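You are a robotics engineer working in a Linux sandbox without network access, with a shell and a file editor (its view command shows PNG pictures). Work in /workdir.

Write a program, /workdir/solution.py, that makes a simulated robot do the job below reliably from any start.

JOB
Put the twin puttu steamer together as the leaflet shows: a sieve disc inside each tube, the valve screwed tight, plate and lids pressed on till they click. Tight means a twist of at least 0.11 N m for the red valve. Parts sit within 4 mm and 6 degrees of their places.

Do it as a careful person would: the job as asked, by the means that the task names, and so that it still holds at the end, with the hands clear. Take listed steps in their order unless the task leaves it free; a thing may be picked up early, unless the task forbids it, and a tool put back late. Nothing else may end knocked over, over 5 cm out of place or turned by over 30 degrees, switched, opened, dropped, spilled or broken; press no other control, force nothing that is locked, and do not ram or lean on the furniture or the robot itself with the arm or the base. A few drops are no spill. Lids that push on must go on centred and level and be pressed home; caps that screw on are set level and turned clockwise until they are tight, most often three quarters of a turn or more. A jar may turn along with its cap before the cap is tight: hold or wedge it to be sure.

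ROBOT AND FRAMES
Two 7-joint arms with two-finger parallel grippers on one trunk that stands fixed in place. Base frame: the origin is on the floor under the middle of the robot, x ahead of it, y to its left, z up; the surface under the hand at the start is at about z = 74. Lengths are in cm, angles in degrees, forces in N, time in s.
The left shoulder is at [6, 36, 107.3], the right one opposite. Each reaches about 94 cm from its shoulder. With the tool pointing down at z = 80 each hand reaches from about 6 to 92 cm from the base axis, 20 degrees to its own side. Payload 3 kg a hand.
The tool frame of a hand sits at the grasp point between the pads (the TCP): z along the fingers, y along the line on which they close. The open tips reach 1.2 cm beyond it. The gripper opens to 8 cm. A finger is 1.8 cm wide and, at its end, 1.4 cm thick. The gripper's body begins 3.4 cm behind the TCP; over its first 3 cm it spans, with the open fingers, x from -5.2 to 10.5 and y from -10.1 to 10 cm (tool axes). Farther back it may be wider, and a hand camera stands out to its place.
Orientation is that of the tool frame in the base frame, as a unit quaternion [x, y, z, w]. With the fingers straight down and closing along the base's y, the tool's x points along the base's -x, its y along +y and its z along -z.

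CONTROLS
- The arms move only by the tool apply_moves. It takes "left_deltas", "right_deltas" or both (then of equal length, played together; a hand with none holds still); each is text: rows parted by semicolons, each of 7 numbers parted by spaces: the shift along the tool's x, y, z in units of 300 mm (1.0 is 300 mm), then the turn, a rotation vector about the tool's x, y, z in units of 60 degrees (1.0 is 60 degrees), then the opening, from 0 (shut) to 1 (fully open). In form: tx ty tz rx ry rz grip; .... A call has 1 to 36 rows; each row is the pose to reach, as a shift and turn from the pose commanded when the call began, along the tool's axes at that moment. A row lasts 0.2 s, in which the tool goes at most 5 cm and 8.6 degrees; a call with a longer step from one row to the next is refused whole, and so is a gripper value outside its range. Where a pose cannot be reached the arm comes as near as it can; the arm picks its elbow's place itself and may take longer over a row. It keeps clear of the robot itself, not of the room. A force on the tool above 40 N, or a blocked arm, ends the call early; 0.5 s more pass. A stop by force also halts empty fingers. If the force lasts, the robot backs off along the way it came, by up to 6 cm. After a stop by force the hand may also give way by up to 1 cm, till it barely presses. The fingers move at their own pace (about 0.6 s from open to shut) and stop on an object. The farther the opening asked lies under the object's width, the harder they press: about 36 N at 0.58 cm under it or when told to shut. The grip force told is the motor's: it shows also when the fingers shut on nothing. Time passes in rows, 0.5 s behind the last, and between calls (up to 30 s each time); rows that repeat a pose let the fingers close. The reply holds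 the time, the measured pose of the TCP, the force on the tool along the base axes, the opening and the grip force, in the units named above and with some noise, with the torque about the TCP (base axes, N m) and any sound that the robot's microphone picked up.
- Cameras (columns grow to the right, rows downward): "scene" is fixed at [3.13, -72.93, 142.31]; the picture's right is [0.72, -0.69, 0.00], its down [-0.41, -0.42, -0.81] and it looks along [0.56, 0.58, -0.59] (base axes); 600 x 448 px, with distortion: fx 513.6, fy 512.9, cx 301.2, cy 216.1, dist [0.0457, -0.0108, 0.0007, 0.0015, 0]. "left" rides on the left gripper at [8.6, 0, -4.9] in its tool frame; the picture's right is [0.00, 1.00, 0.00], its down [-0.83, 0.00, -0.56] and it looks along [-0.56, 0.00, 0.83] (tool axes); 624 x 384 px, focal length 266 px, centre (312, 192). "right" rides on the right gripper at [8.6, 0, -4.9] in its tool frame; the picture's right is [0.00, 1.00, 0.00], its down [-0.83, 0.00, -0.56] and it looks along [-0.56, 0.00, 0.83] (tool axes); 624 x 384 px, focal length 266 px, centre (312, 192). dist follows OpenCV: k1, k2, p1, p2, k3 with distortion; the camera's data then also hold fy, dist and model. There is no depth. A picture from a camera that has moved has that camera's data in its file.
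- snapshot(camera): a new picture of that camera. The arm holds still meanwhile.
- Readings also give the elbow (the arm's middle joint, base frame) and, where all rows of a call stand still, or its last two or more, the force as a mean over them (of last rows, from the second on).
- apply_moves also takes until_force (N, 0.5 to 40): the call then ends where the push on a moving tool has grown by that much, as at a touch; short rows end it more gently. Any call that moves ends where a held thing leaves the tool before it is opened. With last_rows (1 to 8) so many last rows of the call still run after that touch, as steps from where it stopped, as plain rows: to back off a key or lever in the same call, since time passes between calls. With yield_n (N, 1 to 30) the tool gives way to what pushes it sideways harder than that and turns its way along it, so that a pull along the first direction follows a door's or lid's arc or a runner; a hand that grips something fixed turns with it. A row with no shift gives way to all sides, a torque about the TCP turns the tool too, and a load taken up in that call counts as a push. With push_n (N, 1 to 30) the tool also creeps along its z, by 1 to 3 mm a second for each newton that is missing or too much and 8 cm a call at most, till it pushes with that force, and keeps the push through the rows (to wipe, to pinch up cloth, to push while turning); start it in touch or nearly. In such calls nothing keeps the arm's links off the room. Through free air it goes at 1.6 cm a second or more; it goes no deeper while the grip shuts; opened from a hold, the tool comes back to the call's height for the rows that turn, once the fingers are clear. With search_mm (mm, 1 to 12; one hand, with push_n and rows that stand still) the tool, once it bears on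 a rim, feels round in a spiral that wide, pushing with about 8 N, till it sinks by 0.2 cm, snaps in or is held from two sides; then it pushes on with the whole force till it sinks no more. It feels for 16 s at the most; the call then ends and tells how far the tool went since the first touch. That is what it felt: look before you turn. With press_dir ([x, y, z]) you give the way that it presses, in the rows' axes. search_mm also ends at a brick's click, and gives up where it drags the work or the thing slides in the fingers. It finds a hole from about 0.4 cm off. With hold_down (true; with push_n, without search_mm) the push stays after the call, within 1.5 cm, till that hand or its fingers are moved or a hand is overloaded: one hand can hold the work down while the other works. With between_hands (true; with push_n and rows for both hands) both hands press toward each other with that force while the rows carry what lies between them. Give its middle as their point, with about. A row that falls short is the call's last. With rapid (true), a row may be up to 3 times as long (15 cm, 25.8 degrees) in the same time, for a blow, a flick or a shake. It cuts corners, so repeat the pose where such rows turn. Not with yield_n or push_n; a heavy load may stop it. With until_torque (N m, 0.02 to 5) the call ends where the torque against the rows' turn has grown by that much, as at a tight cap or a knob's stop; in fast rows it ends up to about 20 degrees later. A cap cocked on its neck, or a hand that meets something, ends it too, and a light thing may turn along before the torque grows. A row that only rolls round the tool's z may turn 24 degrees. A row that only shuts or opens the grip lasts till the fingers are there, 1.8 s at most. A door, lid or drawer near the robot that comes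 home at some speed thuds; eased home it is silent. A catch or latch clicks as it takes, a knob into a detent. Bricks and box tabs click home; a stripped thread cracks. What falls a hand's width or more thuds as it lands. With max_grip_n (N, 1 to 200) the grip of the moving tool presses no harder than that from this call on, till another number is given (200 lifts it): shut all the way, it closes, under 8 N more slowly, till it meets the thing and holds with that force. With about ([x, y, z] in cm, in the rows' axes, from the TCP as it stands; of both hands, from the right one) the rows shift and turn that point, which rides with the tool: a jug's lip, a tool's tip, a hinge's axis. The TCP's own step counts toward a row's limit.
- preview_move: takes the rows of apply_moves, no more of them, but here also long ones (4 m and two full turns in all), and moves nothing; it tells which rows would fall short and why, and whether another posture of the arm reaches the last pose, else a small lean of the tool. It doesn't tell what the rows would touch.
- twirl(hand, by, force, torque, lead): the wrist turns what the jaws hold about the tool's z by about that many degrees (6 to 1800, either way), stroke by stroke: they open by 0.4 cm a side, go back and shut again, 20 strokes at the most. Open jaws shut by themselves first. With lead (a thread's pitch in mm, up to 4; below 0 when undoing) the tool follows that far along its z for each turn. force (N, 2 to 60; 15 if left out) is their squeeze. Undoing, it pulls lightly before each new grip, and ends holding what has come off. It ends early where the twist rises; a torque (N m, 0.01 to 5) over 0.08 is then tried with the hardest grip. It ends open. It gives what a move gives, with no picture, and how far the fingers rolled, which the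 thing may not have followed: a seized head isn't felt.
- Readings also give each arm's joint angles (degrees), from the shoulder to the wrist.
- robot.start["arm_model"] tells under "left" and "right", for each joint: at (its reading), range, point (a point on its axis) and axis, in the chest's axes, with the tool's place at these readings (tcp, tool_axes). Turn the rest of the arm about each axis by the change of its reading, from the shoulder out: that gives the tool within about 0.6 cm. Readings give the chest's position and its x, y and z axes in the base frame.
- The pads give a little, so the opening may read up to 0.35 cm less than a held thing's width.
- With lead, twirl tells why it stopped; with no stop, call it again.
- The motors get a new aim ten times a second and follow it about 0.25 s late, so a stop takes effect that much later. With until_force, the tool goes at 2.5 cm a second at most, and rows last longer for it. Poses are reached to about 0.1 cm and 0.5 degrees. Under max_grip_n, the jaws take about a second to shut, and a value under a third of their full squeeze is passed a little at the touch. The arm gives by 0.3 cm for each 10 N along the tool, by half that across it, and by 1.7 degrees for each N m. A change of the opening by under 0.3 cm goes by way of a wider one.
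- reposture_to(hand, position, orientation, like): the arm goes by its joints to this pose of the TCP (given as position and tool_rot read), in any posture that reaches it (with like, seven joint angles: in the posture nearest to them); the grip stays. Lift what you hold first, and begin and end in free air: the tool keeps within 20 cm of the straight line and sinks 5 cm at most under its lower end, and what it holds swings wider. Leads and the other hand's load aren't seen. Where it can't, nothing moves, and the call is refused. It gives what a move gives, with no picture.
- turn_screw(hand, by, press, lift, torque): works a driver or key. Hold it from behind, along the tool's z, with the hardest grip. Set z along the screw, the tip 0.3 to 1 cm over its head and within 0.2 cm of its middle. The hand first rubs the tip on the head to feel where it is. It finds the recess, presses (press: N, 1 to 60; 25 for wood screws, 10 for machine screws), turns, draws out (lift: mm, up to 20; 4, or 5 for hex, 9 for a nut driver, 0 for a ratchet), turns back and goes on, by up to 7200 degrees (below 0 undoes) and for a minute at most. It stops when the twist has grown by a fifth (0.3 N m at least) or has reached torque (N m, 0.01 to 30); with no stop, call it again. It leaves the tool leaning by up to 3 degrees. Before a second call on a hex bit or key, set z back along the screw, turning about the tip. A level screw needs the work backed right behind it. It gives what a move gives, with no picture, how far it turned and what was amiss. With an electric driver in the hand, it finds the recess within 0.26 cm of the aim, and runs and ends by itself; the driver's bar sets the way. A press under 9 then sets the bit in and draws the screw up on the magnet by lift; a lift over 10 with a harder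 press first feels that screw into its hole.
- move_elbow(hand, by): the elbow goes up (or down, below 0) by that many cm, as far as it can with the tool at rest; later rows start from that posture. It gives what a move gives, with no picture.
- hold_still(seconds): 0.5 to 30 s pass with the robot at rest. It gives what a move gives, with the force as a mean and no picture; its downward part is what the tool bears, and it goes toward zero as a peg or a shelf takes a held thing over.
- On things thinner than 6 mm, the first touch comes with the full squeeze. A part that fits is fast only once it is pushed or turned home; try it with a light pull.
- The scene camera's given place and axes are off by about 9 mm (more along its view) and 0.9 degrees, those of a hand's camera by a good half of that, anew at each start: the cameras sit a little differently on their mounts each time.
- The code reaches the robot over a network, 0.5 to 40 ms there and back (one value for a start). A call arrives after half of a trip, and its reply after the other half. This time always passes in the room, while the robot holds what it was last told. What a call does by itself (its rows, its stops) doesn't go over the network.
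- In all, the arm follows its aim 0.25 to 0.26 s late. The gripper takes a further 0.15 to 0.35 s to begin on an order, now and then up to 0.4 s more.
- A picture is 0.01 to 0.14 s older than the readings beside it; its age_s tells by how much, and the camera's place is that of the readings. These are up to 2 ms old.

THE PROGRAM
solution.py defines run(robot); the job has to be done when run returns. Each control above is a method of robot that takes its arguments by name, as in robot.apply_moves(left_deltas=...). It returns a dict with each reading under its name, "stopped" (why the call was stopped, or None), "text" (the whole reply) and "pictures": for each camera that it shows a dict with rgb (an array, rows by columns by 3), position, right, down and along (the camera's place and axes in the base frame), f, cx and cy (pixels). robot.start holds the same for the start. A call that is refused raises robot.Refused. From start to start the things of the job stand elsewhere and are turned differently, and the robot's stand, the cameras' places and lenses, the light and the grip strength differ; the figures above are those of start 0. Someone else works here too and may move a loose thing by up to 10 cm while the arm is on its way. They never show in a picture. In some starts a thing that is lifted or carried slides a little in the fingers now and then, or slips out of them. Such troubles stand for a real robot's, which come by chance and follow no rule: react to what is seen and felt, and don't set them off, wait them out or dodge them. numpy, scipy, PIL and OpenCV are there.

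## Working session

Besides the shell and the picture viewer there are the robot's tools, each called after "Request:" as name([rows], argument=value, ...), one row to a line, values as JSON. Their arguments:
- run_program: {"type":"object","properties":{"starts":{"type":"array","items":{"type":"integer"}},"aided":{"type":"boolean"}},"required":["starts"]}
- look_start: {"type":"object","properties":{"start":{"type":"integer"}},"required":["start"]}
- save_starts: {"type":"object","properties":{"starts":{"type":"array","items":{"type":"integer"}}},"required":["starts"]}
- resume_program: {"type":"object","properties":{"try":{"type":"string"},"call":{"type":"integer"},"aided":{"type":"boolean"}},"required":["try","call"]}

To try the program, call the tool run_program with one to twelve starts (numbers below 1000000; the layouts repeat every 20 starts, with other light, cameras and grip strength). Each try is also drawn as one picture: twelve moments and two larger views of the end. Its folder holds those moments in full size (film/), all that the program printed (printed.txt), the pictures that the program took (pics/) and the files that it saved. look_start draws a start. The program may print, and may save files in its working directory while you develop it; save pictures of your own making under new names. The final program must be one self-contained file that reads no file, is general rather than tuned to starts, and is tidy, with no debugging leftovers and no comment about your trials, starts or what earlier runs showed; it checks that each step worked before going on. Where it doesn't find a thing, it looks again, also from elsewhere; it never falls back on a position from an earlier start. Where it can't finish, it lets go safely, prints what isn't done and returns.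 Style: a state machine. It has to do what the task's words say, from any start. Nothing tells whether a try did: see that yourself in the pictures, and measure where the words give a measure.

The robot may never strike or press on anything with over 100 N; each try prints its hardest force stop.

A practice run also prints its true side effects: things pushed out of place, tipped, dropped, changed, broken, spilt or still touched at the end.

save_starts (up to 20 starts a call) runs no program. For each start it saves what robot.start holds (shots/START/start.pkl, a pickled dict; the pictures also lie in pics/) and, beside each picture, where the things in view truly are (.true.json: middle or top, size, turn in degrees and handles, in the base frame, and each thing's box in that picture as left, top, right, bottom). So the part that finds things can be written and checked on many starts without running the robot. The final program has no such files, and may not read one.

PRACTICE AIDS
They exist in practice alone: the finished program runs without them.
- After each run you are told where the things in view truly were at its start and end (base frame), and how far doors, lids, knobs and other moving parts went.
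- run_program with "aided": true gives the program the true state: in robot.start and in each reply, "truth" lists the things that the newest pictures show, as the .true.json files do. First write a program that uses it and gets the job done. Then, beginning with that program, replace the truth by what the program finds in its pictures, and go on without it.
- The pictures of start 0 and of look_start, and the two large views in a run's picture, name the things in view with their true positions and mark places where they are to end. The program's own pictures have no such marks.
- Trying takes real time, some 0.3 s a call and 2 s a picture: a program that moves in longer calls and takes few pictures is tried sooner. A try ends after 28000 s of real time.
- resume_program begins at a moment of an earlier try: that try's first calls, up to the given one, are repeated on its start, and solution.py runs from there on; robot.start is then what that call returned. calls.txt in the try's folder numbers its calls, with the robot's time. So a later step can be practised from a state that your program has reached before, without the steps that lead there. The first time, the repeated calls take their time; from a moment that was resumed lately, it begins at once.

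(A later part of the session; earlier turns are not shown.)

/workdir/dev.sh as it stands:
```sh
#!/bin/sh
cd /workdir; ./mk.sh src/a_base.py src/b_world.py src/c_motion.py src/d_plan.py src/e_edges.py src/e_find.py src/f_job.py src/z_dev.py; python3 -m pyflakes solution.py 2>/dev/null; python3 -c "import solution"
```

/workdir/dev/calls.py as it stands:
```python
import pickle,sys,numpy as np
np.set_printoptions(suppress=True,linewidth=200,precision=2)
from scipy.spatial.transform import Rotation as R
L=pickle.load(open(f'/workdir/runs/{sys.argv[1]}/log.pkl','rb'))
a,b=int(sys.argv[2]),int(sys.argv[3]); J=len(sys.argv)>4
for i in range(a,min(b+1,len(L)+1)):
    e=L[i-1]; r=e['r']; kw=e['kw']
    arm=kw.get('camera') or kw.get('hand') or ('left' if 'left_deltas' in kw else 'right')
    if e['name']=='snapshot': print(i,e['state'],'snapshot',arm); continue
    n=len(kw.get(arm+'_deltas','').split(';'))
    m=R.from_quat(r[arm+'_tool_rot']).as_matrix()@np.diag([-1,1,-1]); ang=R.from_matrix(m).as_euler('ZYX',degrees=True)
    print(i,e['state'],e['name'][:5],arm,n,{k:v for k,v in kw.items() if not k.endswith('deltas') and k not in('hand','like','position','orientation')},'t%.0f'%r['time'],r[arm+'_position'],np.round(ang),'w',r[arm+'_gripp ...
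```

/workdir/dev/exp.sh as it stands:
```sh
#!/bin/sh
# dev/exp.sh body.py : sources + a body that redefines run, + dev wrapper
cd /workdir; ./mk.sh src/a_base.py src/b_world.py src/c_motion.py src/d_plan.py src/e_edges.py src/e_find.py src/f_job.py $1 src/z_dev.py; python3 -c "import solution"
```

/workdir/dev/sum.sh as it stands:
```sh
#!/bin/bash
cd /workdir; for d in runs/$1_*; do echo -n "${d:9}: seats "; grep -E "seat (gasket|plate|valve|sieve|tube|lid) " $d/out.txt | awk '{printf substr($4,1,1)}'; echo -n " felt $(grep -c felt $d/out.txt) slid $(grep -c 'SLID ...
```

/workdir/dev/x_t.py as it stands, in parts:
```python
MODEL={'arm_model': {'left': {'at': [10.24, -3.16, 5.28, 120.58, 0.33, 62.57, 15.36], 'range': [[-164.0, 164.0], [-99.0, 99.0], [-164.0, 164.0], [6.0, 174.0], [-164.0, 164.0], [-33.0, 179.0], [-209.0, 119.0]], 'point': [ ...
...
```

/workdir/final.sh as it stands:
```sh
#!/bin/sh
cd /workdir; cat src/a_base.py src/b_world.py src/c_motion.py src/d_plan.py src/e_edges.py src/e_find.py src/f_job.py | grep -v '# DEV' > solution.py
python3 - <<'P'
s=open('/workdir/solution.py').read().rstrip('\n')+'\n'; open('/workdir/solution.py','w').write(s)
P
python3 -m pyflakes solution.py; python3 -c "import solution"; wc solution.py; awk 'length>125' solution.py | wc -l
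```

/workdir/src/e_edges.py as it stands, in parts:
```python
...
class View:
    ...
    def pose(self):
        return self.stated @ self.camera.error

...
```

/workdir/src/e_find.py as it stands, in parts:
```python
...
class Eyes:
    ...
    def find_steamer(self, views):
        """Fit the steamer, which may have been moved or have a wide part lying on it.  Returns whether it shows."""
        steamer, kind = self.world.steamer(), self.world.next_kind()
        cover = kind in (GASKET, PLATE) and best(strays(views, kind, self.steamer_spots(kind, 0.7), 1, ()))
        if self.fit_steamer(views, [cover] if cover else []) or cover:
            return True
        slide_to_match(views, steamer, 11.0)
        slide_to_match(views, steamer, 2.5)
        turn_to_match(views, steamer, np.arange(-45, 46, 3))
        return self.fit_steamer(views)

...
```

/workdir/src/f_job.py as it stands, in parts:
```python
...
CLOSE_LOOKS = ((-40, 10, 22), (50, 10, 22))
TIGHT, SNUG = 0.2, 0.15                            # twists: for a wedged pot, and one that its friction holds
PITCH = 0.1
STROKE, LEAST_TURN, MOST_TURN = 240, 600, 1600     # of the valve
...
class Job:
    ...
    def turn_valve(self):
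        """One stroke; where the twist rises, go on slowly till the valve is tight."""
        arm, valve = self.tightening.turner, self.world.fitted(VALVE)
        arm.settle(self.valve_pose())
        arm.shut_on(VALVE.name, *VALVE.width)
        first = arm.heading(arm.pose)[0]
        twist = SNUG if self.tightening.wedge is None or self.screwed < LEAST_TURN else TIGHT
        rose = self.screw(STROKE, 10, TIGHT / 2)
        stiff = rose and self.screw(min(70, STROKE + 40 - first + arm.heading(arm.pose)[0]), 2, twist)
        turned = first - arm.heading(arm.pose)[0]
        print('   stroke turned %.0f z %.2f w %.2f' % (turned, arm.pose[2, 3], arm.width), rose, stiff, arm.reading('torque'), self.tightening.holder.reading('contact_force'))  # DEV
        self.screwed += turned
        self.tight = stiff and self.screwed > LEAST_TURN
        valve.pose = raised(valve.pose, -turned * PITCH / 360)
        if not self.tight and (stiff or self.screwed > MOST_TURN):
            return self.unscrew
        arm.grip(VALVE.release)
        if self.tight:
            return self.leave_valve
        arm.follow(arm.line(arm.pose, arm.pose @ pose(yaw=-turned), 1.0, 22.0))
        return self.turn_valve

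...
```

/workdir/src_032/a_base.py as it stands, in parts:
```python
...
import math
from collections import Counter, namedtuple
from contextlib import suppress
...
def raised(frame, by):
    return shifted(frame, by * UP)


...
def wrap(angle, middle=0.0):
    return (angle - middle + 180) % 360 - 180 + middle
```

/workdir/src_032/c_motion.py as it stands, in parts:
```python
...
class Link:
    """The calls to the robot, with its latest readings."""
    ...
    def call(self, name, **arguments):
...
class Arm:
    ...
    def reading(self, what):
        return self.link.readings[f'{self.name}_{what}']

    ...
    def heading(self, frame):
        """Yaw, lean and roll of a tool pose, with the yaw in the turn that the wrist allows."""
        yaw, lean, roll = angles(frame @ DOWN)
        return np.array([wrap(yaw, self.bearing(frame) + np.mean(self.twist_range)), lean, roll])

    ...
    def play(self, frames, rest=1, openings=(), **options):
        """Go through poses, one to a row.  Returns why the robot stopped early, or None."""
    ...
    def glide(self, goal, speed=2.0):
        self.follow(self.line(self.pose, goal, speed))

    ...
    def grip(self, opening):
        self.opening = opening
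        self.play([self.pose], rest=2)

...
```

```bash
cd /workdir; for s in 220 221 222 223; do echo == $s; grep -v -E "true held|^\[[0-9]* [0-9]*s\]  " runs/036_start$s/out.txt | grep -v -E "^(left_|right_|chest)" | sed -E 's/UNSCREW (\S+ \S+ \S+).*\|/UNSCREW \1/' | cut -c1-170 | tail -n +5 | head -16; python3 dev/calls.py 036_start$s 100 400 | grep -E "torque grew|'until_torque': 0.15" | cut -c1-150; done
```

```text
== 220
[126 351s] stopped it has come off its thread and is still held
[126 351s] UNSCREW True 2.41 0.0 stopped: it has come off its thread and is still held
[132 370s] leave_valve: the valve did not run onto its thread properly
[157 427s] == valve right 0 cost 0.1 [60. -0. -0.] [26.  0. -0.]
[218 556s] screwed 1079.5453118762698
[218 556s] Not done: a sieve is not fitted; a tube is not fitted; a lid is not fitted
[218 556s] END wall 764 cpu 29 rss 240
123 turn_valve apply right 17 {'until_torque': 0.1} t250 [57.21, -9.47, 86.02] [99.  0. -0.] w 2.36 F [1.1, 1.8, 1.0] T [-0.03, 0.05, 0.0]  stopped in
124 turn_valve apply right 36 {'until_torque': 0.15} t251 [57.15, -9.48, 86.02] [96.  0. -0.] w 2.36 F [0.3, 0.2, -0.4] T [0.0, -0.03, -0.11]  stopped
211 turn_valve apply right 17 {'until_torque': 0.1} t542 [57.05, -9.68, 86.15] [96. -0. -0.] w 2.54 F [-0.4, -0.8, -0.2] T [0.0, -0.02, -0.03]  stoppe
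212 turn_valve apply right 36 {'until_torque': 0.15} t544 [57.08, -9.69, 86.15] [92. -0. -0.] w 2.53 F [-0.5, 0.5, 1.1] T [0.01, 0.02, -0.17]  stopped
== 221
[86 180s] heard snap
[89 183s] == valve left 0 cost 4.4 [-75. -12.   0.] [-41. -12.  -0.]
[148 398s] stopped it has come off its thread and is still held
[148 398s] UNSCREW True 2.36 0.0 stopped: it has come off its thread and is still held
[154 415s] leave_valve: the valve did not run onto its thread properly
[178 467s] == valve right 0 cost 0.1 [30.  0. -0.] [19. -0. -0.]
[236 591s] screwed 1131.555144195696
[236 591s] Not done: a sieve is not fitted; a tube is not fitted; a lid is not fitted
[236 591s] END wall 755 cpu 39 rss 237
145 turn_valve apply right 17 {'until_torque': 0.1} t298 [66.13, -10.42, 86.11] [98. -0. -0.] w 2.55 F [0.3, 0.6, 0.3] T [0.0, 0.02, -0.01]  stopped i
146 turn_valve apply right 36 {'until_torque': 0.15} t300 [66.12, -10.43, 86.11] [95. -0.  0.] w 2.55 F [0.3, -0.3, 0.0] T [0.0, -0.01, -0.08]  stoppe
229 turn_valve apply right 17 {'until_torque': 0.1} t568 [65.88, -10.61, 86.18] [87. -0.  0.] w 2.51 F [-0.2, -0.7, -0.6] T [0.0, 0.04, 0.1]  stopped 
230 turn_valve apply right 36 {'until_torque': 0.15} t579 [65.86, -10.52, 86.16] [35. -0. -0.] w 2.38 F [0.2, 0.1, -0.4] T [-0.02, 0.02, -0.05]  stopp
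== 222
[87 189s] heard snap
[90 193s] == valve left 0 cost 1.3 [ 0. -0.  0.] [-55.   0.  -0.]
[149 436s] stopped it has come off its thread and is still held
[149 436s] UNSCREW True 2.39 0.0 stopped: it has come off its thread and is still held
[156 456s] leave_valve: the valve did not run onto its thread properly
[181 516s] == valve right 0 cost 0.1 [60.  0. -0.] [30.  0.  0.]
[240 640s] screwed 1077.1204402682083
[240 640s] Not done: a sieve is not fitted; a tube is not fitted; a lid is not fitted
[240 640s] END wall 873 cpu 41 rss 241
146 turn_valve apply right 17 {'until_torque': 0.1} t310 [46.33, -15.02, 86.08] [96. -0.  0.] w 2.54 F [1.5, 2.4, 0.2] T [-0.02, -0.02, -0.06]  stoppe
147 turn_valve apply right 36 {'until_torque': 0.15} t311 [46.25, -15.08, 86.08] [92.  0.  0.] w 2.54 F [0.0, 0.5, 0.5] T [-0.02, -0.02, -0.1]  stoppe
233 turn_valve apply right 17 {'until_torque': 0.1} t626 [46.06, -15.24, 86.13] [95.  0.  0.] w 2.49 F [0.9, 1.7, 0.0] T [-0.09, -0.03, -0.02]  stoppe
234 turn_valve apply right 36 {'until_torque': 0.15} t628 [46.05, -15.26, 86.13] [93.  0.  0.] w 2.49 F [0.7, 0.0, -0.1] T [-0.04, -0.05, -0.1]  stopp
== 223
[125 355s] stopped it has come off its thread and is still held
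[125 355s] UNSCREW True 2.42 0.0 stopped: it has come off its thread and is still held
[130 372s] leave_valve: the valve did not run onto its thread properly
[154 422s] == valve left 0 cost 0.1 [ 0. -0.  0.] [-26.  -0.  -0.]
[237 590s] take_stock: the steamer is not to be seen
[267 648s] take_stock: the steamer is not to be seen
[297 707s] take_stock: the steamer is not to be seen
[327 765s] take_stock: the steamer is not to be seen
[357 824s] take_stock: the steamer is not to be seen
[387 882s] take_stock: the steamer is not to be seen
[417 940s] take_stock: the steamer is not to be seen
[447 998s] take_stock: the steamer is not to be seen
[477 1056s] take_stock: the steamer is not to be seen
[508 1119s] take_stock: the steamer is not to be seen
[538 1177s] take_stock: the steamer is not to be seen
[568 1234s] take_stock: the steamer is not to be seen
122 turn_valve apply left 17 {'until_torque': 0.1} t256 [75.11, 11.44, 86.02] [-40.  -0.  -0.] w 2.53 F [0.3, -0.3, 0.0] T [-0.04, 0.03, -0.01]  stopp
123 turn_valve apply left 36 {'until_torque': 0.15} t257 [75.11, 11.45, 86.02] [-42.  -0.  -0.] w 2.53 F [-0.4, -0.5, -0.5] T [0.02, 0.01, -0.1]  stop
202 turn_valve apply left 17 {'until_torque': 0.1} t520 [75.12, 11.69, 86.15] [-35.   0.  -0.] w 2.54 F [-0.3, 0.8, 0.4] T [0.0, 0.03, 0.07]  stopped 
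203 turn_valve apply left 36 {'until_torque': 0.15} t532 [75.14, 11.62, 86.14] [-99.   0.  -0.] w 2.56 F [-0.2, 0.8, 0.3] T [0.02, -0.04, -0.03]  stop
```

```bash
cd /workdir && python3 - <<'E'
import pickle,glob,numpy as np
from scipy.spatial.transform import Rotation as R
A=[]
for p in sorted(glob.glob('runs/0[23]*_start*/log.pkl')):
    if p[5:8] in('035','036'): continue
    try: L=pickle.load(open(p,'rb'))
    except Exception: continue
    for i,e in enumerate(L):
        if e['kw'].get('until_torque')==0.2:
            a='left' if 'left_deltas' in e['kw'] else 'right'
            d=(R.from_quat(L[i-1]['r'][a+'_tool_rot']).inv()*R.from_quat(e['r'][a+'_tool_rot'])).as_rotvec(degrees=True)[2]
            A.append((d,L[i-1]['r'][a+'_torque'][2],e['r'][a+'_torque'][2],bool(e['r']['stopped'])))
            if d>16 or not e['r']['stopped']: print(p,i,A[-1])
A=np.array(A); print(len(A)); print(np.percentile(A[:,:3],[0,5,25,50,75,95,100],axis=0).round(2))
E
```

```text
runs/025_start71/log.pkl 211 (np.float64(23.86588377469107), 0.0, -0.03, True)
runs/026_start77/log.pkl 333 (np.float64(30.24935247964034), 0.07, 0.0, True)
runs/026_start79/log.pkl 269 (np.float64(23.22969486984367), -0.01, -0.06, True)
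runs/026_start80/log.pkl 198 (np.float64(16.3156251511652), 0.02, -0.03, True)
runs/026_start81/log.pkl 209 (np.float64(20.292677132312303), -0.11, -0.1, True)
runs/026_start83/log.pkl 392 (np.float64(19.636385265213363), 0.0, -0.06, True)
runs/030_start212/log.pkl 120 (np.float64(22.205189554169788), -0.12, -0.18, True)
runs/030_start215/log.pkl 128 (np.float64(24.44408246876492), -0.01, -0.12, True)
runs/031_start211/log.pkl 125 (np.float64(23.65238055016076), -0.1, -0.23, True)
runs/031_start214/log.pkl 125 (np.float64(23.320441102610342), -0.02, -0.12, True)
runs/031_start238/log.pkl 123 (np.float64(23.28684354410375), -0.01, -0.08, True)
29
[[ 3.490e+00 -1.200e-01 -2.300e-01]
 [ 4.930e+00 -1.100e-01 -1.600e-01]
 [ 1.062e+01 -7.000e-02 -1.000e-01]
 [ 1.226e+01 -2.000e-02 -6.000e-02]
 [ 2.221e+01  0.000e+00 -3.000e-02]
 [ 2.421e+01  6.000e-02  2.000e-02]
 [ 3.025e+01  8.000e-02  5.000e-02]]
```

```bash
cd /workdir && cat > dev/t51.py <<'E'
import pickle,glob,numpy as np,sys
from scipy.spatial.transform import Rotation as R
def rel(e):
    T={t['name']:t for t in e['r'].get('truth') or []}
    if 'red valve' in T and 'socket plate' in T: return T['red valve']['yaw']-T['socket plate']['yaw'],T['red valve']['centre'][2]-T['socket plate']['centre'][2],T['socket plate']['yaw'],T.get('puttu pot',{}).get('yaw',np.nan),T['red valve']
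w=lambda a:(a+180)%360-180
once=1
for p in sorted(glob.glob('runs/%s_start*/log.pkl'%sys.argv[1])):
    try: L=pickle.load(open(p,'rb'))
    except Exception: continue
    for i,e in enumerate(L):
        if 0.1<e['kw'].get('until_torque',0) or (e['kw'].get('until_torque') and L[i-1]['kw'].get('until_torque') and L[i-1]['r']['stopped']):
            a='left' if 'left_deltas' in e['kw'] else 'right'
            d=(R.from_quat(L[i-1]['r'][a+'_tool_rot']).inv()*R.from_quat(e['r'][a+'_tool_rot'])).as_rotvec(degrees=True)[2]
            b=next((rel(x) for x in L[i::-1] if x['name']=='snapshot' and rel(x)),None); c=next((rel(x) for x in L[i:] if x['name']=='snapshot' and rel(x)),None)
            if b and c:
                if once: print(c[4]); once=0
                print(p[5:-8],'slow %.1f'%d,'T %.2f %.2f'%(L[i-1]['r'][a+'_torque'][2],e['r'][a+'_torque'][2]),'valve turned %.1f'%(1080-w(c[0]-b[0])),'dz %.3f %.3f'%(b[1],c[1]),'plate %.1f pot %.1f'%(w(c[2]-b[2]),w(c[3]-b[3])))
E
python3 dev/t51.py '0[23]*'
```

```text
{'name': 'red valve', 'centre': [63.6, -6.3, 85.5], 'size': [2.6, 2.6, 2.6], 'yaw': 66.0, 'tilt': 0, 'foot_top_z': [84.2, 86.8]}
025_start64 slow 12.3 T -0.01 -0.05 valve turned 1075.0 dz 1.400 1.100 plate -4.0 pot -3.0
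025_start67 slow 11.3 T -0.06 -0.11 valve turned 1077.0 dz 1.400 1.100 plate -3.0 pot -4.0
025_start71 slow 23.9 T 0.00 -0.03 valve turned 1076.0 dz 1.400 1.100 plate -4.0 pot -4.0
025_start73 slow 12.2 T -0.07 -0.09 valve turned 1076.0 dz 1.400 1.100 plate -2.0 pot -2.0
025_start75 slow 12.9 T -0.08 -0.08 valve turned 1075.0 dz 1.400 1.100 plate -4.0 pot -3.0
026_start77 slow 30.2 T 0.07 0.00 valve turned 1081.0 dz 1.400 1.100 plate -1.0 pot -2.0
026_start78 slow 11.4 T -0.02 -0.13 valve turned 1073.0 dz 1.400 1.100 plate -3.0 pot -3.0
026_start79 slow 23.2 T -0.01 -0.06 valve turned 1076.0 dz 1.400 1.100 plate -1.0 pot -1.0
026_start80 slow 16.3 T 0.02 -0.03 valve turned 1080.0 dz 1.400 1.100 plate -1.0 pot -2.0
026_start81 slow 20.3 T -0.11 -0.10 valve turned 1077.0 dz 1.400 1.100 plate -1.0 pot -1.0
026_start83 slow 19.6 T 0.00 -0.06 valve turned 1077.0 dz 1.400 1.100 plate -1.0 pot 0.0
026_start85 slow 4.9 T -0.05 -0.02 valve turned 1076.0 dz 1.400 1.100 plate -1.0 pot -2.0
030_start212 slow 22.2 T -0.12 -0.18 valve turned 1076.0 dz 1.400 1.100 plate -2.0 pot -1.0
030_start213 slow 8.6 T -0.01 -0.03 valve turned 1080.0 dz 1.400 1.100 plate -3.0 pot -3.0
030_start215 slow 24.4 T -0.01 -0.12 valve turned 1077.0 dz 1.400 1.100 plate -2.0 pot -2.0
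030_start216 slow 11.9 T 0.04 0.02 valve turned 1081.0 dz 1.400 1.100 plate -1.0 pot -2.0
030_start218 slow 11.8 T -0.11 -0.07 valve turned 1077.0 dz 1.400 1.100 plate -1.0 pot -1.0
030_start219 slow 14.8 T 0.01 -0.05 valve turned 1078.0 dz 1.400 1.100 plate -12.0 pot -12.0
031_start207 slow 13.2 T -0.07 -0.13 valve turned 1078.0 dz 1.400 1.100 plate -2.0 pot -2.0
031_start211 slow 23.7 T -0.10 -0.23 valve turned 1076.0 dz 1.400 1.100 plate -2.0 pot -2.0
031_start214 slow 23.3 T -0.02 -0.12 valve turned 1075.0 dz 1.400 1.100 plate -2.0 pot -1.0
031_start217 slow 10.2 T -0.01 0.05 valve turned 1078.0 dz 1.400 1.100 plate -2.0 pot -2.0
031_start219 slow 10.6 T 0.08 -0.03 valve turned 1080.0 dz 1.400 1.100 plate -3.0 pot -4.0
031_start238 slow 23.3 T -0.01 -0.08 valve turned 1075.0 dz 1.400 1.100 plate -1.0 pot -1.0
034_start220 slow 8.0 T -0.02 -0.06 valve turned 933.0 dz 1.400 1.400 plate 11.0 pot 11.0
034_start220 slow 10.1 T -0.09 -0.03 valve turned 1222.0 dz 1.400 1.100 plate -3.0 pot -3.0
034_start221 slow 3.5 T 0.00 0.01 valve turned 923.0 dz 1.400 1.400 plate 30.0 pot 30.0
034_start221 slow 5.0 T -0.05 -0.05 valve turned 1233.0 dz 1.400 1.100 plate -2.0 pot -2.0
034_start222 slow 11.5 T -0.06 -0.06 valve turned 964.0 dz 1.400 1.300 plate 24.0 pot 25.0
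036_start220 slow 2.8 T 0.00 -0.11 valve turned 910.0 dz 1.400 11.000 plate 0.0 pot 0.0
036_start220 slow 3.9 T -0.03 -0.17 valve turned 1071.0 dz 1.400 1.100 plate -2.0 pot -3.0
036_start221 slow 2.8 T -0.01 -0.08 valve turned 950.0 dz 1.400 11.000 plate 0.0 pot 0.0
036_start221 slow 51.6 T 0.10 -0.05 valve turned 1077.0 dz 1.400 1.100 plate -32.0 pot -32.0
036_start222 slow 3.1 T -0.06 -0.10 valve turned 1096.0 dz 1.400 11.000 plate 25.0 pot 24.0
036_start222 slow 1.8 T -0.02 -0.10 valve turned 1070.0 dz 1.400 1.100 plate -4.0 pot -4.0
036_start223 slow 2.8 T -0.01 -0.10 valve turned 925.0 dz 1.400 11.000 plate 1.0 pot 0.0
036_start223 slow 64.2 T 0.07 -0.03 valve turned 1080.0 dz 1.400 1.100 plate -50.0 pot -50.0
```

```bash
cd /workdir && cat dev/x_model.py > dev/x_t.py && cat >> dev/x_t.py <<'E'

def run(robot):
    link = Link(robot)
    for k, v in MODEL.items(): link.readings.setdefault(k, v)
    left, right = Arm(link, 'left'), Arm(link, 'right')
    left.opening = right.opening = 0.0
    first = right.heading(right.pose)[0]
    def truth():
        T = {t['name']: t for t in link.call('snapshot', camera='right')['truth']}
        return T['red valve']['yaw'] - T['socket plate']['yaw'], T['socket plate']['yaw']
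    v0, p0 = truth()
    def screw(by, step):
        turns = [right.pose @ pose((0, 0, a * PITCH / 360), a) for a in np.linspace(0, by, 1 + round(abs(by) / step))[1:]]
        s = right.play(turns)
        T = [right.reading('torque')[2]]
        for _ in range(3): link.call('hold_still', seconds=0.5); T.append(right.reading('torque')[2])
        v, p = truth()
        print('hand %.1f' % (first - right.heading(right.pose)[0]), 'valve', wrap(v0 - v, 90), 'plate', p - p0, T, link.readings.get('heard'))
    screw(60, 10); screw(20, 5); screw(10, 5)
    for _ in range(14): screw(3, 1)
    for _ in range(5): screw(-2, 1)
    link.call('hold_still', seconds=3); print(link.readings['text'][-600:])
    right.grip(3.6); right.glide(raised(right.pose, 8))
E
dev/exp.sh dev/x_t.py
```

```text
(no output)
```

Request:
resume_program(try="034_start220", call=124, aided=true)

```text
start 220: the program ran to its end; ended at 368 s after 114 calls; force stops 0; side effects: none; picture: runs/037_start220/film.png
truly, at the start (base frame, cm): puttu pot middle [57.9, -3.6, 78.7], turned 176.0 degrees; orange gasket middle [69.8, -27.9, 74.8], turned -90.0 degrees; sieve disc middle [71.7, 38.9, 75.8], turned -94.0 degrees; puttu tube middle [50.4, -22.9, 80.7], turned -106.0 degrees; sieve disc middle [57.6, 38.2, 75.8], turned 147.0 degrees; puttu tube middle [67.6, -48.1, 80.7], turned -107.0 degrees; socket plate middle [61.4, 20.7, 75.8], turned -63.0 degrees; red valve middle [39.7, 10.1, 75.3], turned 168.0 degrees; tube lid middle [49.6, -35.8, 75.5], turned 179.0 degrees; tube lid middle [52.7, -51.5, 75.5], turned 128.0 degrees; leaflet middle [87.0, -6.3, 87.3], turned -90.0 degrees
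truly, at the end (base frame, cm): puttu pot middle [58.3, -4.2, 78.7], turned 172.0 degrees; orange gasket middle [58.4, -4.2, 83.0], turned -96.0 degrees; sieve disc middle [71.7, 38.9, 75.8], turned -94.0 degrees; puttu tube middle [50.4, -22.9, 80.7], turned -106.0 degrees; sieve disc middle [57.6, 38.2, 75.8], turned 147.0 degrees; puttu tube middle [67.6, -48.1, 80.7], turned -107.0 degrees; socket plate middle [58.3, -4.2, 84.4], turned -10.0 degrees; red valve middle [57.3, -9.9, 85.5], turned 113.0 degrees; tube lid middle [49.6, -35.8, 75.5], turned 179.0 degrees; tube lid middle [52.7, -51.5, 75.5], turned 128.0 degrees; leaflet middle [87.0, -6.3, 87.3], turned -90.0 degrees
```

```bash
cd /workdir && cut -c1-150 runs/037_start220/out.txt | grep -v -E "^(left|right|chest)"
```

```text
[6 271s] hand 59.7 valve 60.0 plate 0.0 [0.01, 0.01, -0.01, 0.06] None
[11 276s] hand 79.9 valve 82.0 plate 0.0 [0.03, 0.01, 0.02, 0.04] None
[16 280s] hand 90.0 valve 93.0 plate 0.0 [0.0, 0.04, 0.02, 0.03] None
[21 284s] hand 92.8 valve 96.0 plate 0.0 [-0.02, -0.01, 0.01, 0.01] None
[26 289s] hand 95.8 valve 99.0 plate 0.0 [0.07, 0.04, 0.09, 0.05] None
[31 293s] hand 98.8 valve 102.0 plate 0.0 [0.06, 0.04, 0.01, 0.03] None
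[36 297s] hand 101.6 valve 104.0 plate 0.0 [0.11, 0.04, 0.05, 0.08] None
[41 302s] hand 104.5 valve 107.0 plate 0.0 [0.1, 0.08, 0.1, 0.09] None
[46 306s] hand 107.7 valve 110.0 plate 0.0 [0.15, 0.13, 0.12, 0.15] None
[51 310s] hand 110.8 valve 114.0 plate 0.0 [0.12, 0.14, 0.1, 0.12] None
[56 315s] hand 113.7 valve 115.0 plate -1.0 [0.19, 0.15, 0.15, 0.17] None
[61 319s] hand 116.6 valve 118.0 plate -1.0 [0.18, 0.18, 0.15, 0.14] None
[66 323s] hand 119.6 valve 121.0 plate -1.0 [0.18, 0.17, 0.18, 0.15] None
[71 328s] hand 121.9 valve 122.0 plate -2.0 [0.52, 0.48, 0.51, 0.47] None
[76 332s] hand 124.9 valve 121.0 plate -3.0 [0.61, 0.56, 0.49, 0.49] None
[81 336s] hand 127.9 valve 122.0 plate -3.0 [0.61, 0.59, 0.49, 0.44] None
[86 341s] hand 131.1 valve 122.0 plate -3.0 [0.46, 0.3, 0.3, 0.31] None
[91 345s] hand 129.7 valve 121.0 plate -3.0 [-0.03, -0.04, 0.01, 0.07] None
[96 349s] hand 127.6 valve 121.0 plate -3.0 [-0.02, 0.08, 0.17, 0.24] None
[101 353s] hand 125.5 valve 121.0 plate -3.0 [-0.02, -0.03, 0.05, 0.08] None
[106 357s] hand 123.7 valve 121.0 plate -3.0 [0.0, 0.09, 0.06, 0.13] None
[111 362s] hand 121.7 valve 121.0 plate -2.0 [-0.13, -0.09, 0.0, 0.01] None
[112 365s] ]
[114 368s] END wall 194 cpu 1 rss 89
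```

```bash
cd /workdir && python3 - <<'E'
def sub(p,a,b):
    s=open(p).read(); assert s.count(a)==1,(p,a,s.count(a)); open(p,'w').write(s.replace(a,b))
f='src/f_job.py'
sub(f,"TIGHT, SNUG = 0.2, 0.15                            # twists: for a wedged pot, and one that its friction holds\n",
"RISING, SNUG, HOME = 0.1, 0.16, 0.28               # twists; a pot that is not wedged bears no more than SNUG\n")
sub(f,"""        twist = SNUG if self.tightening.wedge is None or self.screwed < LEAST_TURN else TIGHT
        rose = self.screw(STROKE, 10, TIGHT / 2)
        stiff = rose and self.screw(min(70, STROKE + 40 - first + arm.heading(arm.pose)[0]), 2, twist)
""","""        twist = SNUG if self.tightening.wedge is None or self.screwed < LEAST_TURN else HOME
        rose = self.screw(STROKE, 10, RISING)
        stiff = rose and self.screw(42, 1.2, twist - min(max(arm.reading('torque')[2], 0), RISING))
""")
sub('src/e_find.py',"np.arange(-45, 46, 3)","np.arange(-90, 90, 3)")
E
grep -n "TIGHT" src/*.py; ./dev.sh
```

```text
(no output)
```

Request:
run_program(starts=[224,225,226,228,229,230], aided=true)

```text
start 224: the program ran to its end; ended at 498 s after 246 calls; force stops 0; side effects: none; picture: runs/038_start224/film.png
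truly, at the start (base frame, cm): puttu pot middle [63.8, -0.3, 78.7], turned 178.0 degrees; orange gasket middle [73.4, -24.5, 74.8], turned -86.0 degrees; sieve disc middle [83.0, 25.1, 75.8], turned -160.0 degrees; puttu tube middle [40.9, -3.5, 80.7], turned -5.0 degrees; sieve disc middle [42.4, 5.8, 75.8], turned 69.0 degrees; puttu tube middle [58.4, -23.4, 80.7], turned -180.0 degrees; socket plate middle [60.6, 23.1, 75.8], turned 163.0 degrees; red valve middle [54.3, 38.7, 75.3], turned -62.0 degrees; tube lid middle [69.8, -40.2, 75.5], turned 132.0 degrees; tube lid middle [52.9, -39.0, 75.5], turned 160.0 degrees; leaflet middle [89.2, -1.8, 87.3], turned -86.0 degrees
truly, at the end (base frame, cm): puttu pot middle [63.9, -0.6, 78.7], turned 175.0 degrees; orange gasket middle [63.8, -0.7, 83.0], turned -74.0 degrees; puttu tube middle [60.2, -0.2, 90.9], turned -1.0 degrees; puttu tube middle [67.6, -0.8, 90.9], turned 176.0 degrees; socket plate middle [63.9, -0.6, 84.4], turned -5.0 degrees; red valve middle [63.4, -6.4, 85.5], turned -98.0 degrees; tube lid middle [60.2, -0.2, 98.3], turned 172.0 degrees; tube lid middle [67.6, -0.8, 98.3], turned -175.0 degrees

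start 225: the program ran to its end; ended at 512 s after 250 calls; force stops 0; side effects: none; picture: runs/038_start225/film.png
truly, at the start (base frame, cm): puttu pot middle [61.8, -13.2, 78.7], turned 87.0 degrees; orange gasket middle [82.7, -26.2, 74.8], turned -89.0 degrees; sieve disc middle [77.0, -10.0, 75.8], turned 13.0 degrees; puttu tube middle [51.7, -46.2, 80.7], turned -33.0 degrees; sieve disc middle [82.9, 13.5, 75.8], turned 163.0 degrees; puttu tube middle [86.1, -46.3, 80.7], turned -93.0 degrees; socket plate middle [49.4, 10.9, 75.8], turned -87.0 degrees; red valve middle [76.6, 21.7, 75.3], turned 38.0 degrees; tube lid middle [42.3, -27.2, 75.5], turned 1.0 degrees; tube lid middle [68.8, -31.1, 75.5], turned -4.0 degrees
truly, at the end (base frame, cm): puttu pot middle [61.5, -13.4, 78.7], turned 84.0 degrees; orange gasket middle [61.5, -13.4, 83.0], turned -54.0 degrees; puttu tube middle [61.9, -9.6, 90.9], turned 6.0 degrees; puttu tube middle [61.0, -17.1, 90.9], turned -25.0 degrees; socket plate middle [61.5, -13.4, 84.4], turned -97.0 degrees; red valve middle [55.8, -12.7, 85.5], turned 2.0 degrees; tube lid middle [61.9, -9.6, 98.3], turned 9.0 degrees; tube lid middle [61.0, -17.1, 98.3], turned 4.0 degrees

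start 226: the program ran to its end; ended at 490 s after 242 calls; force stops 0; side effects: none; picture: runs/038_start226/film.png
truly, at the start (base frame, cm): puttu pot middle [69.2, -7.4, 78.7], turned -98.0 degrees; orange gasket middle [77.4, -33.4, 74.8], turned -88.0 degrees; sieve disc middle [65.8, 23.0, 75.8], turned -34.0 degrees; puttu tube middle [53.0, -17.9, 80.7], turned -154.0 degrees; sieve disc middle [74.0, 11.0, 75.8], turned -91.0 degrees; puttu tube middle [77.2, -49.1, 80.7], turned -89.0 degrees; socket plate middle [45.9, 4.9, 75.8], turned -119.0 degrees; red valve middle [64.6, 10.6, 75.3], turned 46.0 degrees; tube lid middle [35.8, -37.7, 75.5], turned 74.0 degrees; tube lid middle [60.8, -28.2, 75.5], turned 78.0 degrees
truly, at the end (base frame, cm): puttu pot middle [69.0, -7.5, 78.7], turned -100.0 degrees; orange gasket middle [69.0, -7.5, 83.0], turned -7.0 degrees; puttu tube middle [68.4, -11.3, 90.9], turned -149.0 degrees; puttu tube middle [69.6, -3.8, 90.9], turned -12.0 degrees; socket plate middle [69.0, -7.5, 84.4], turned -101.0 degrees; red valve middle [63.3, -6.5, 85.5], turned 66.0 degrees; tube lid middle [69.6, -3.8, 98.3], turned -162.0 degrees; tube lid middle [68.4, -11.3, 98.3], turned 82.0 degrees

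start 228: the program ran to its end; ended at 504 s after 245 calls; force stops 1, the hardest at 40 N; side effects: none; picture: runs/038_start228/film.png
truly, at the start (base frame, cm): puttu pot middle [60.8, -6.7, 78.7], turned -16.0 degrees; orange gasket middle [80.0, -28.7, 74.8], turned -89.0 degrees; sieve disc middle [79.7, 25.6, 75.8], turned 63.0 degrees; puttu tube middle [65.2, -27.1, 80.7], turned -132.0 degrees; sieve disc middle [76.9, 15.2, 75.8], turned -64.0 degrees; puttu tube middle [46.4, -27.1, 80.7], turned -12.0 degrees; socket plate middle [62.0, 15.0, 75.8], turned -90.0 degrees; red valve middle [49.8, 27.3, 75.3], turned 146.0 degrees; tube lid middle [62.6, -59.8, 75.5], turned 158.0 degrees; tube lid middle [71.6, -44.0, 75.5], turned -65.0 degrees
truly, at the end (base frame, cm): puttu pot middle [60.9, -6.6, 78.7], turned -18.0 degrees; orange gasket middle [60.9, -6.6, 83.0], turned -48.0 degrees; puttu tube middle [57.3, -5.4, 90.9], turned -164.0 degrees; puttu tube middle [64.6, -7.8, 90.9], turned 0.0 degrees; socket plate middle [60.9, -6.6, 84.4], turned -18.0 degrees; red valve middle [59.2, -12.1, 85.5], turned 112.0 degrees; tube lid middle [57.3, -5.4, 98.3], turned -145.0 degrees; tube lid middle [64.6, -7.8, 98.3], turned -38.0 degrees

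start 229: the program ran to its end; ended at 570 s after 275 calls; force stops 0; side effects: none; picture: runs/038_start229/film.png
truly, at the start (base frame, cm): puttu pot middle [60.6, -3.9, 78.7], turned 178.0 degrees; orange gasket middle [73.0, -34.7, 74.8], turned -83.0 degrees; sieve disc middle [73.5, 38.8, 75.8], turned 158.0 degrees; puttu tube middle [40.2, -4.2, 80.7], turned 129.0 degrees; sieve disc middle [82.0, 17.5, 75.8], turned 6.0 degrees; puttu tube middle [46.5, -21.0, 80.7], turned -134.0 degrees; socket plate middle [50.4, 18.2, 75.8], turned -109.0 degrees; red valve middle [50.7, 35.8, 75.3], turned 98.0 degrees; tube lid middle [51.0, -48.2, 75.5], turned -171.0 degrees; tube lid middle [35.2, -26.2, 75.5], turned 103.0 degrees; leaflet middle [87.6, -11.2, 87.3], turned -83.0 degrees
truly, at the end (base frame, cm): puttu pot middle [60.9, -4.2, 78.7], turned 175.0 degrees; orange gasket middle [61.0, -4.2, 83.0], turned -57.0 degrees; puttu tube middle [57.1, -3.7, 90.9], turned 133.0 degrees; puttu tube middle [64.7, -4.6, 90.9], turned -99.0 degrees; socket plate middle [60.9, -4.2, 84.4], turned -6.0 degrees; red valve middle [60.3, -10.0, 85.5], turned 47.0 degrees; tube lid middle [64.7, -4.6, 98.3], turned -132.0 degrees; tube lid middle [57.1, -3.7, 98.3], turned 112.0 degrees

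start 230: the program ran to its end; ended at 652 s after 324 calls; force stops 0; side effects: none; picture: runs/038_start230/film.png
truly, at the start (base frame, cm): puttu pot middle [59.8, 0.2, 78.7], turned -90.0 degrees; orange gasket middle [74.5, -25.2, 74.8], turned -91.0 degrees; sieve disc middle [74.5, 8.6, 75.8], turned -107.0 degrees; puttu tube middle [55.9, -18.7, 80.7], turned 114.0 degrees; sieve disc middle [84.2, 23.1, 75.8], turned -20.0 degrees; puttu tube middle [34.7, -12.7, 80.7], turned -173.0 degrees; socket plate middle [53.3, 27.5, 75.8], turned -5.0 degrees; red valve middle [35.3, 37.3, 75.3], turned 86.0 degrees; tube lid middle [37.4, -28.7, 75.5], turned -23.0 degrees; tube lid middle [49.4, -32.9, 75.5], turned 168.0 degrees; leaflet middle [92.2, -4.1, 87.3], turned -91.0 degrees
truly, at the end (base frame, cm): puttu pot middle [59.6, 0.1, 78.7], turned -93.0 degrees; orange gasket middle [59.6, 0.1, 83.0], turned -49.0 degrees; puttu tube middle [59.9, 3.9, 90.9], turned 142.0 degrees; puttu tube middle [59.4, -3.7, 90.9], turned -128.0 degrees; socket plate middle [59.6, 0.1, 84.4], turned -93.0 degrees; red valve middle [53.8, 0.5, 85.5], turned 53.0 degrees; tube lid middle [59.4, -3.7, 98.3], turned 46.0 degrees; tube lid middle [59.9, 3.9, 98.3], turned -150.0 degrees
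```

```bash
cd /workdir; dev/sum.sh 038; python3 dev/t51.py 038 | tail -n +2
```

```text
start224: seats gpvssttll felt 0 slid 2 press 1 246 OK|246 END wall 536 cpu 32 rss 243|
start225: seats gpvsstttll felt 1 slid 3 press 1 250 OK|250 END wall 539 cpu 32 rss 238|
start226: seats gpvssttll felt 0 slid 3 press 1 242 OK|242 END wall 538 cpu 32 rss 232|
start228: seats gpvsstttll felt 0 slid 2 press 1 188 stopped stopped in row 6 (right hand): the force on the tool passed its limit at 40 N (the readings are from after the stop); the comman|245 OK|245 END wall 544 cpu 31 rss 232|
start229: seats gpvssttll felt 2 slid 3 press 1 275 OK|275 END wall 586 cpu 37 rss 239|
start230: seats gpvssttll felt 2 slid 9 press 1 41 stopped stopped in row 10 (right hand): the held thing left the tool; the commanded pose is now the measured one|41 bring: the gasket slipped out of the fingers|99 approach: the valve is no longer where it was|282 stopped stopped in row 13 (right hand): the held thing left the tool; the commanded pose is now the measured one|282 bring: the lid slipped out of the fingers|324 OK|324 END wall 638 cpu 53 rss 241|
038_start224 slow 12.0 T 0.01 -0.03 valve turned 1080.0 dz 1.400 1.100 plate -2.0 pot -2.0
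038_start225 slow 30.8 T -0.03 0.05 valve turned 1081.0 dz 1.400 1.100 plate -2.0 pot -3.0
038_start226 slow 15.9 T -0.04 0.08 valve turned 1081.0 dz 1.400 1.100 plate -2.0 pot -2.0
038_start228 slow 12.9 T 0.04 0.02 valve turned 1079.0 dz 1.400 1.100 plate -2.0 pot -2.0
038_start229 slow 28.2 T -0.05 -0.04 valve turned 1080.0 dz 1.400 1.100 plate -4.0 pot -3.0
038_start230 slow 29.7 T -0.02 -0.06 valve turned 1080.0 dz 1.400 1.100 plate -2.0 pot -3.0
```

```bash
cd /workdir && python3 dev/calls.py 038_start228 184 202 | cut -c1-220; grep -E "^\[(18|19|20)[0-9] " runs/038_start228/out.txt | cut -c1-150; grep -n "limit at" runs/0*/out.txt | cut -c1-90
```

```text
184 approach apply right 6 {} t382 [65.15, -27.14, 89.33] [15. -0. -0.] w 7.95 F [0.1, -0.1, 0.3] T [0.0, -0.02, -0.01]   
185 approach snapshot right
186 grasp apply right 2 {} t383 [65.14, -27.05, 88.6] [15. -0. -0.] w 7.95 F [0.2, -0.2, 0.7] T [0.03, -0.02, 0.02]   
187 grasp apply right 8 {'until_force': 4.0} t385 [65.26, -27.01, 85.8] [15.  0. -0.] w 7.95 F [-0.4, 0.4, 0.1] T [-0.04, 0.0, 0.0]   
188 grasp apply right 6 {} t387 [65.28, -26.98, 85.91] [15.  0.  0.] w 5.1 F [-0.8, 1.2, 1.5] T [0.02, 0.04, 0.02]  stopped in row 6 (right hand): the force on the tool passed its limit at 40 N (the readings are from aft
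189 grasp snapshot right
190 bring apply right 32 {} t394 [57.35, -5.45, 103.53] [-17.   0.   0.] w 5.1 F [-0.5, -0.3, -0.8] T [-0.03, 0.0, 0.02]   
191 bring snapshot right
192 seat apply right 5 {} t396 [57.35, -5.51, 100.55] [-17.   0.   0.] w 5.1 F [0.4, -0.3, -1.0] T [-0.02, 0.04, 0.0]   
193 seat snapshot right
194 seat apply right 2 {} t397 [57.35, -5.5, 100.02] [-17.   1.   0.] w 5.1 F [-0.4, -0.5, -0.9] T [0.02, 0.02, -0.02]   
195 seat apply right 36 {'until_force': 3.5} t404 [57.4, -5.56, 97.34] [-17.   0.   0.] w 5.1 F [0.3, 0.1, 1.1] T [-0.06, -0.01, 0.01]  stopped in row 30 (right hand): the force on the tool changed by as much as was aske
196 seat apply right 5 {} t405 [57.39, -5.53, 100.5] [-17.   1.   0.] w 5.1 F [-1.2, -0.7, -1.2] T [0.01, 0.0, -0.01]   
197 seat snapshot right
198 seat apply right 2 {} t406 [57.27, -5.44, 100.03] [-17.   0.   0.] w 5.1 F [0.8, -0.5, -0.9] T [0.0, 0.01, -0.04]   
199 seat apply right 36 {'until_force': 3.5} t414 [57.42, -5.6, 96.51] [-17.   0.   0.] w 5.1 F [-0.4, 0.0, -1.1] T [-0.02, 0.0, 0.02]   
200 seat apply right 9 {'until_force': 3.5} t416 [57.42, -5.59, 96.02] [-17.   0.   0.] w 5.1 F [-0.4, 0.3, 0.3] T [-0.05, -0.04, -0.01]  stopped in row 8 (right hand): the force on the tool changed by as much as was ask
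201 release apply right 3 {} t418 [57.42, -5.59, 96.02] [-17.   0.   0.] w 6.99 F [-1.0, 0.3, 0.3] T [0.0, 0.01, 0.0]   
202 release apply right 7 {} t420 [57.42, -5.61, 102.04] [-17.   0.   0.] w 6.99 F [0.4, 0.1, -0.1] T [0.0, -0.05, -0.03]   
[181 376s]    locate ['tube'] 1 score 0.68 [-0.08  0.05  0.12] turn 0.3 
[181 376s]    home tube True [-0.08  0.05  0.12] tilt 0.3
[181 376s]    locate ['tube'] 1 score 0.61 [0.03 0.05 0.  ] turn 0.0 
[181 376s] == tube right 1 cost 0.6 [15. -0. -0.] [-18.  -0.  -0.]
[183 380s]    locate ['tube'] 1 score 0.60 [-0.01 -0.01 -0.  ] turn 0.0 
[185 382s]    locate ['tube'] 1 score 0.56 [ 0.04 -0.    0.  ] turn 0.0 
[188 387s] stopped stopped in row 6 (right hand): the force on the tool passed its limit at 40 N (the readings are from after the stop); the commanded
[189 387s]    locate ['tube'] 1 score 0.62 [0.02 0.11 0.  ] turn 0.0 
[191 394s]       true held puttu tube [ 0.15  0.05 -0.03] 1
[191 394s]    hold tube was 0.65
[191 394s]    locate ['pot', 'gasket'] 7 score 0.73 [ 0.02 -0.05  0.  ] turn 0.2 
[191 394s]    locate ['plate'] 1 score 0.80 [-0.    0.02  0.05] turn 0.5 
[193 396s]       true held puttu tube [ 0.07  0.03 -0.01] 1
[193 396s]    hold tube was 0.67
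[193 396s]    locate ['pot', 'gasket'] 7 score 0.69 [ 0.02 -0.03 -0.  ] turn 0.7 
[193 396s]    locate ['plate'] 1 score 0.76 [0.   0.01 0.  ] turn 0.5 
[195 404s]    seat tube off [ 0.03 -0.04  1.28] [0.3, 0.1, 1.1]
[197 405s]       true held puttu tube [ 0.15  0.02 -0.06] 1
[197 405s]    hold tube was 0.68
[197 405s]    locate ['pot', 'gasket'] 7 score 0.69 [-0.02 -0.01  0.  ] turn 0.4 
[197 405s]    locate ['plate'] 1 score 0.77 [ 0.    0.01 -0.  ] turn 0.5 
[200 416s]    seat tube off [ 0.07 -0.07 -0.03] [-0.4, 0.3, 0.3]
[203 420s]    locate ['tube'] 1 score 0.74 [-0.05  0.14 -0.01] turn 0.5 
[203 420s]    home tube True [-0.05  0.14 -0.01] tilt 0.5
[203 420s]    locate ['tube'] 1 score 0.73 [ 0.02  0.08 -0.  ] turn 0.0 
[203 420s] == lid right 0 cost 0.1 [ 0. -0. -0.] [27. -0. -0.]
[205 425s]    locate ['lid'] 1 score 0.87 [ 0. -0.  0.] turn 0.0 
[207 427s]    locate ['lid'] 1 score 0.81 [0. 0. 0.] turn 0.0 
runs/015_start0/out.txt:136:[643 860s] stopped stopped in row 4 (right hand): the force on
runs/019_start56/out.txt:152:[264 555s] stopped stopped in row 1 (right hand): the force o
runs/019_start57/out.txt:33:[60 142s] stopped stopped in row 1 (left hand): the force on t
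runs/030_start212/out.txt:127:[188 393s] stopped stopped in row 5 (right hand): the force 
runs/038_start228/out.txt:128:[188 387s] stopped stopped in row 6 (right hand): the force 
```

```bash
cd /workdir && ./final.sh 2>/dev/null; python3 - <<'E'
import ast,re,collections
s=open('solution.py').read(); t=ast.parse(s)
loads=collections.Counter(); 
for n in ast.walk(t):
    if isinstance(n,ast.Name) and isinstance(n.ctx,ast.Load): loads[n.id]+=1
    if isinstance(n,ast.Attribute) and isinstance(n.ctx,ast.Load): loads[n.attr]+=1
for n in ast.walk(t):
    names=[]
    if isinstance(n,(ast.FunctionDef,ast.ClassDef)): names=[n.name]
    elif isinstance(n,(ast.Import,ast.ImportFrom)): names=[a.asname or a.name for a in n.names]
    elif isinstance(n,ast.Name) and isinstance(n.ctx,ast.Store): names=[n.id]
    elif isinstance(n,ast.Attribute) and isinstance(n.ctx,ast.Store): names=[n.attr]
    for x in names:
        if not loads[x] and x not in('_','__init__'): print('unused',x,n.lineno)
for f in ast.walk(t):
    if isinstance(f,ast.FunctionDef):
        used={n.id for n in ast.walk(f) if isinstance(n,ast.Name) and isinstance(n.ctx,ast.Load)}
        for a in f.args.args:
            if a.arg not in used and a.arg!='self': print('unused arg',f.name,a.arg)
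        for n in ast.walk(f):
            if isinstance(n,ast.Name) and isinstance(n.ctx,ast.Store) and n.id not in used and n.id!='_': print('unused local',f.name,n.id)
print([l for l in s.splitlines() if re.search(r'print\(|open\(|truth|DEV|TODO',l)])
E
```

```text
 1826 10428 88839 solution.py
0
unused Counter 8
["                print(f'{state.__name__}: {mishap}')", "        print('Not done: ' + '; '.join(undone + self.faults) if undone or self.faults else 'The steamer is put together.')"]
```

```bash
cd /workdir && sed -i 's/from collections import Counter, namedtuple/from collections import namedtuple/' src/a_base.py && ./final.sh 2>/dev/null; cp solution.py sol_039.py; cp -r src src_039
```

```text
 1826 10427 88830 solution.py
0
```

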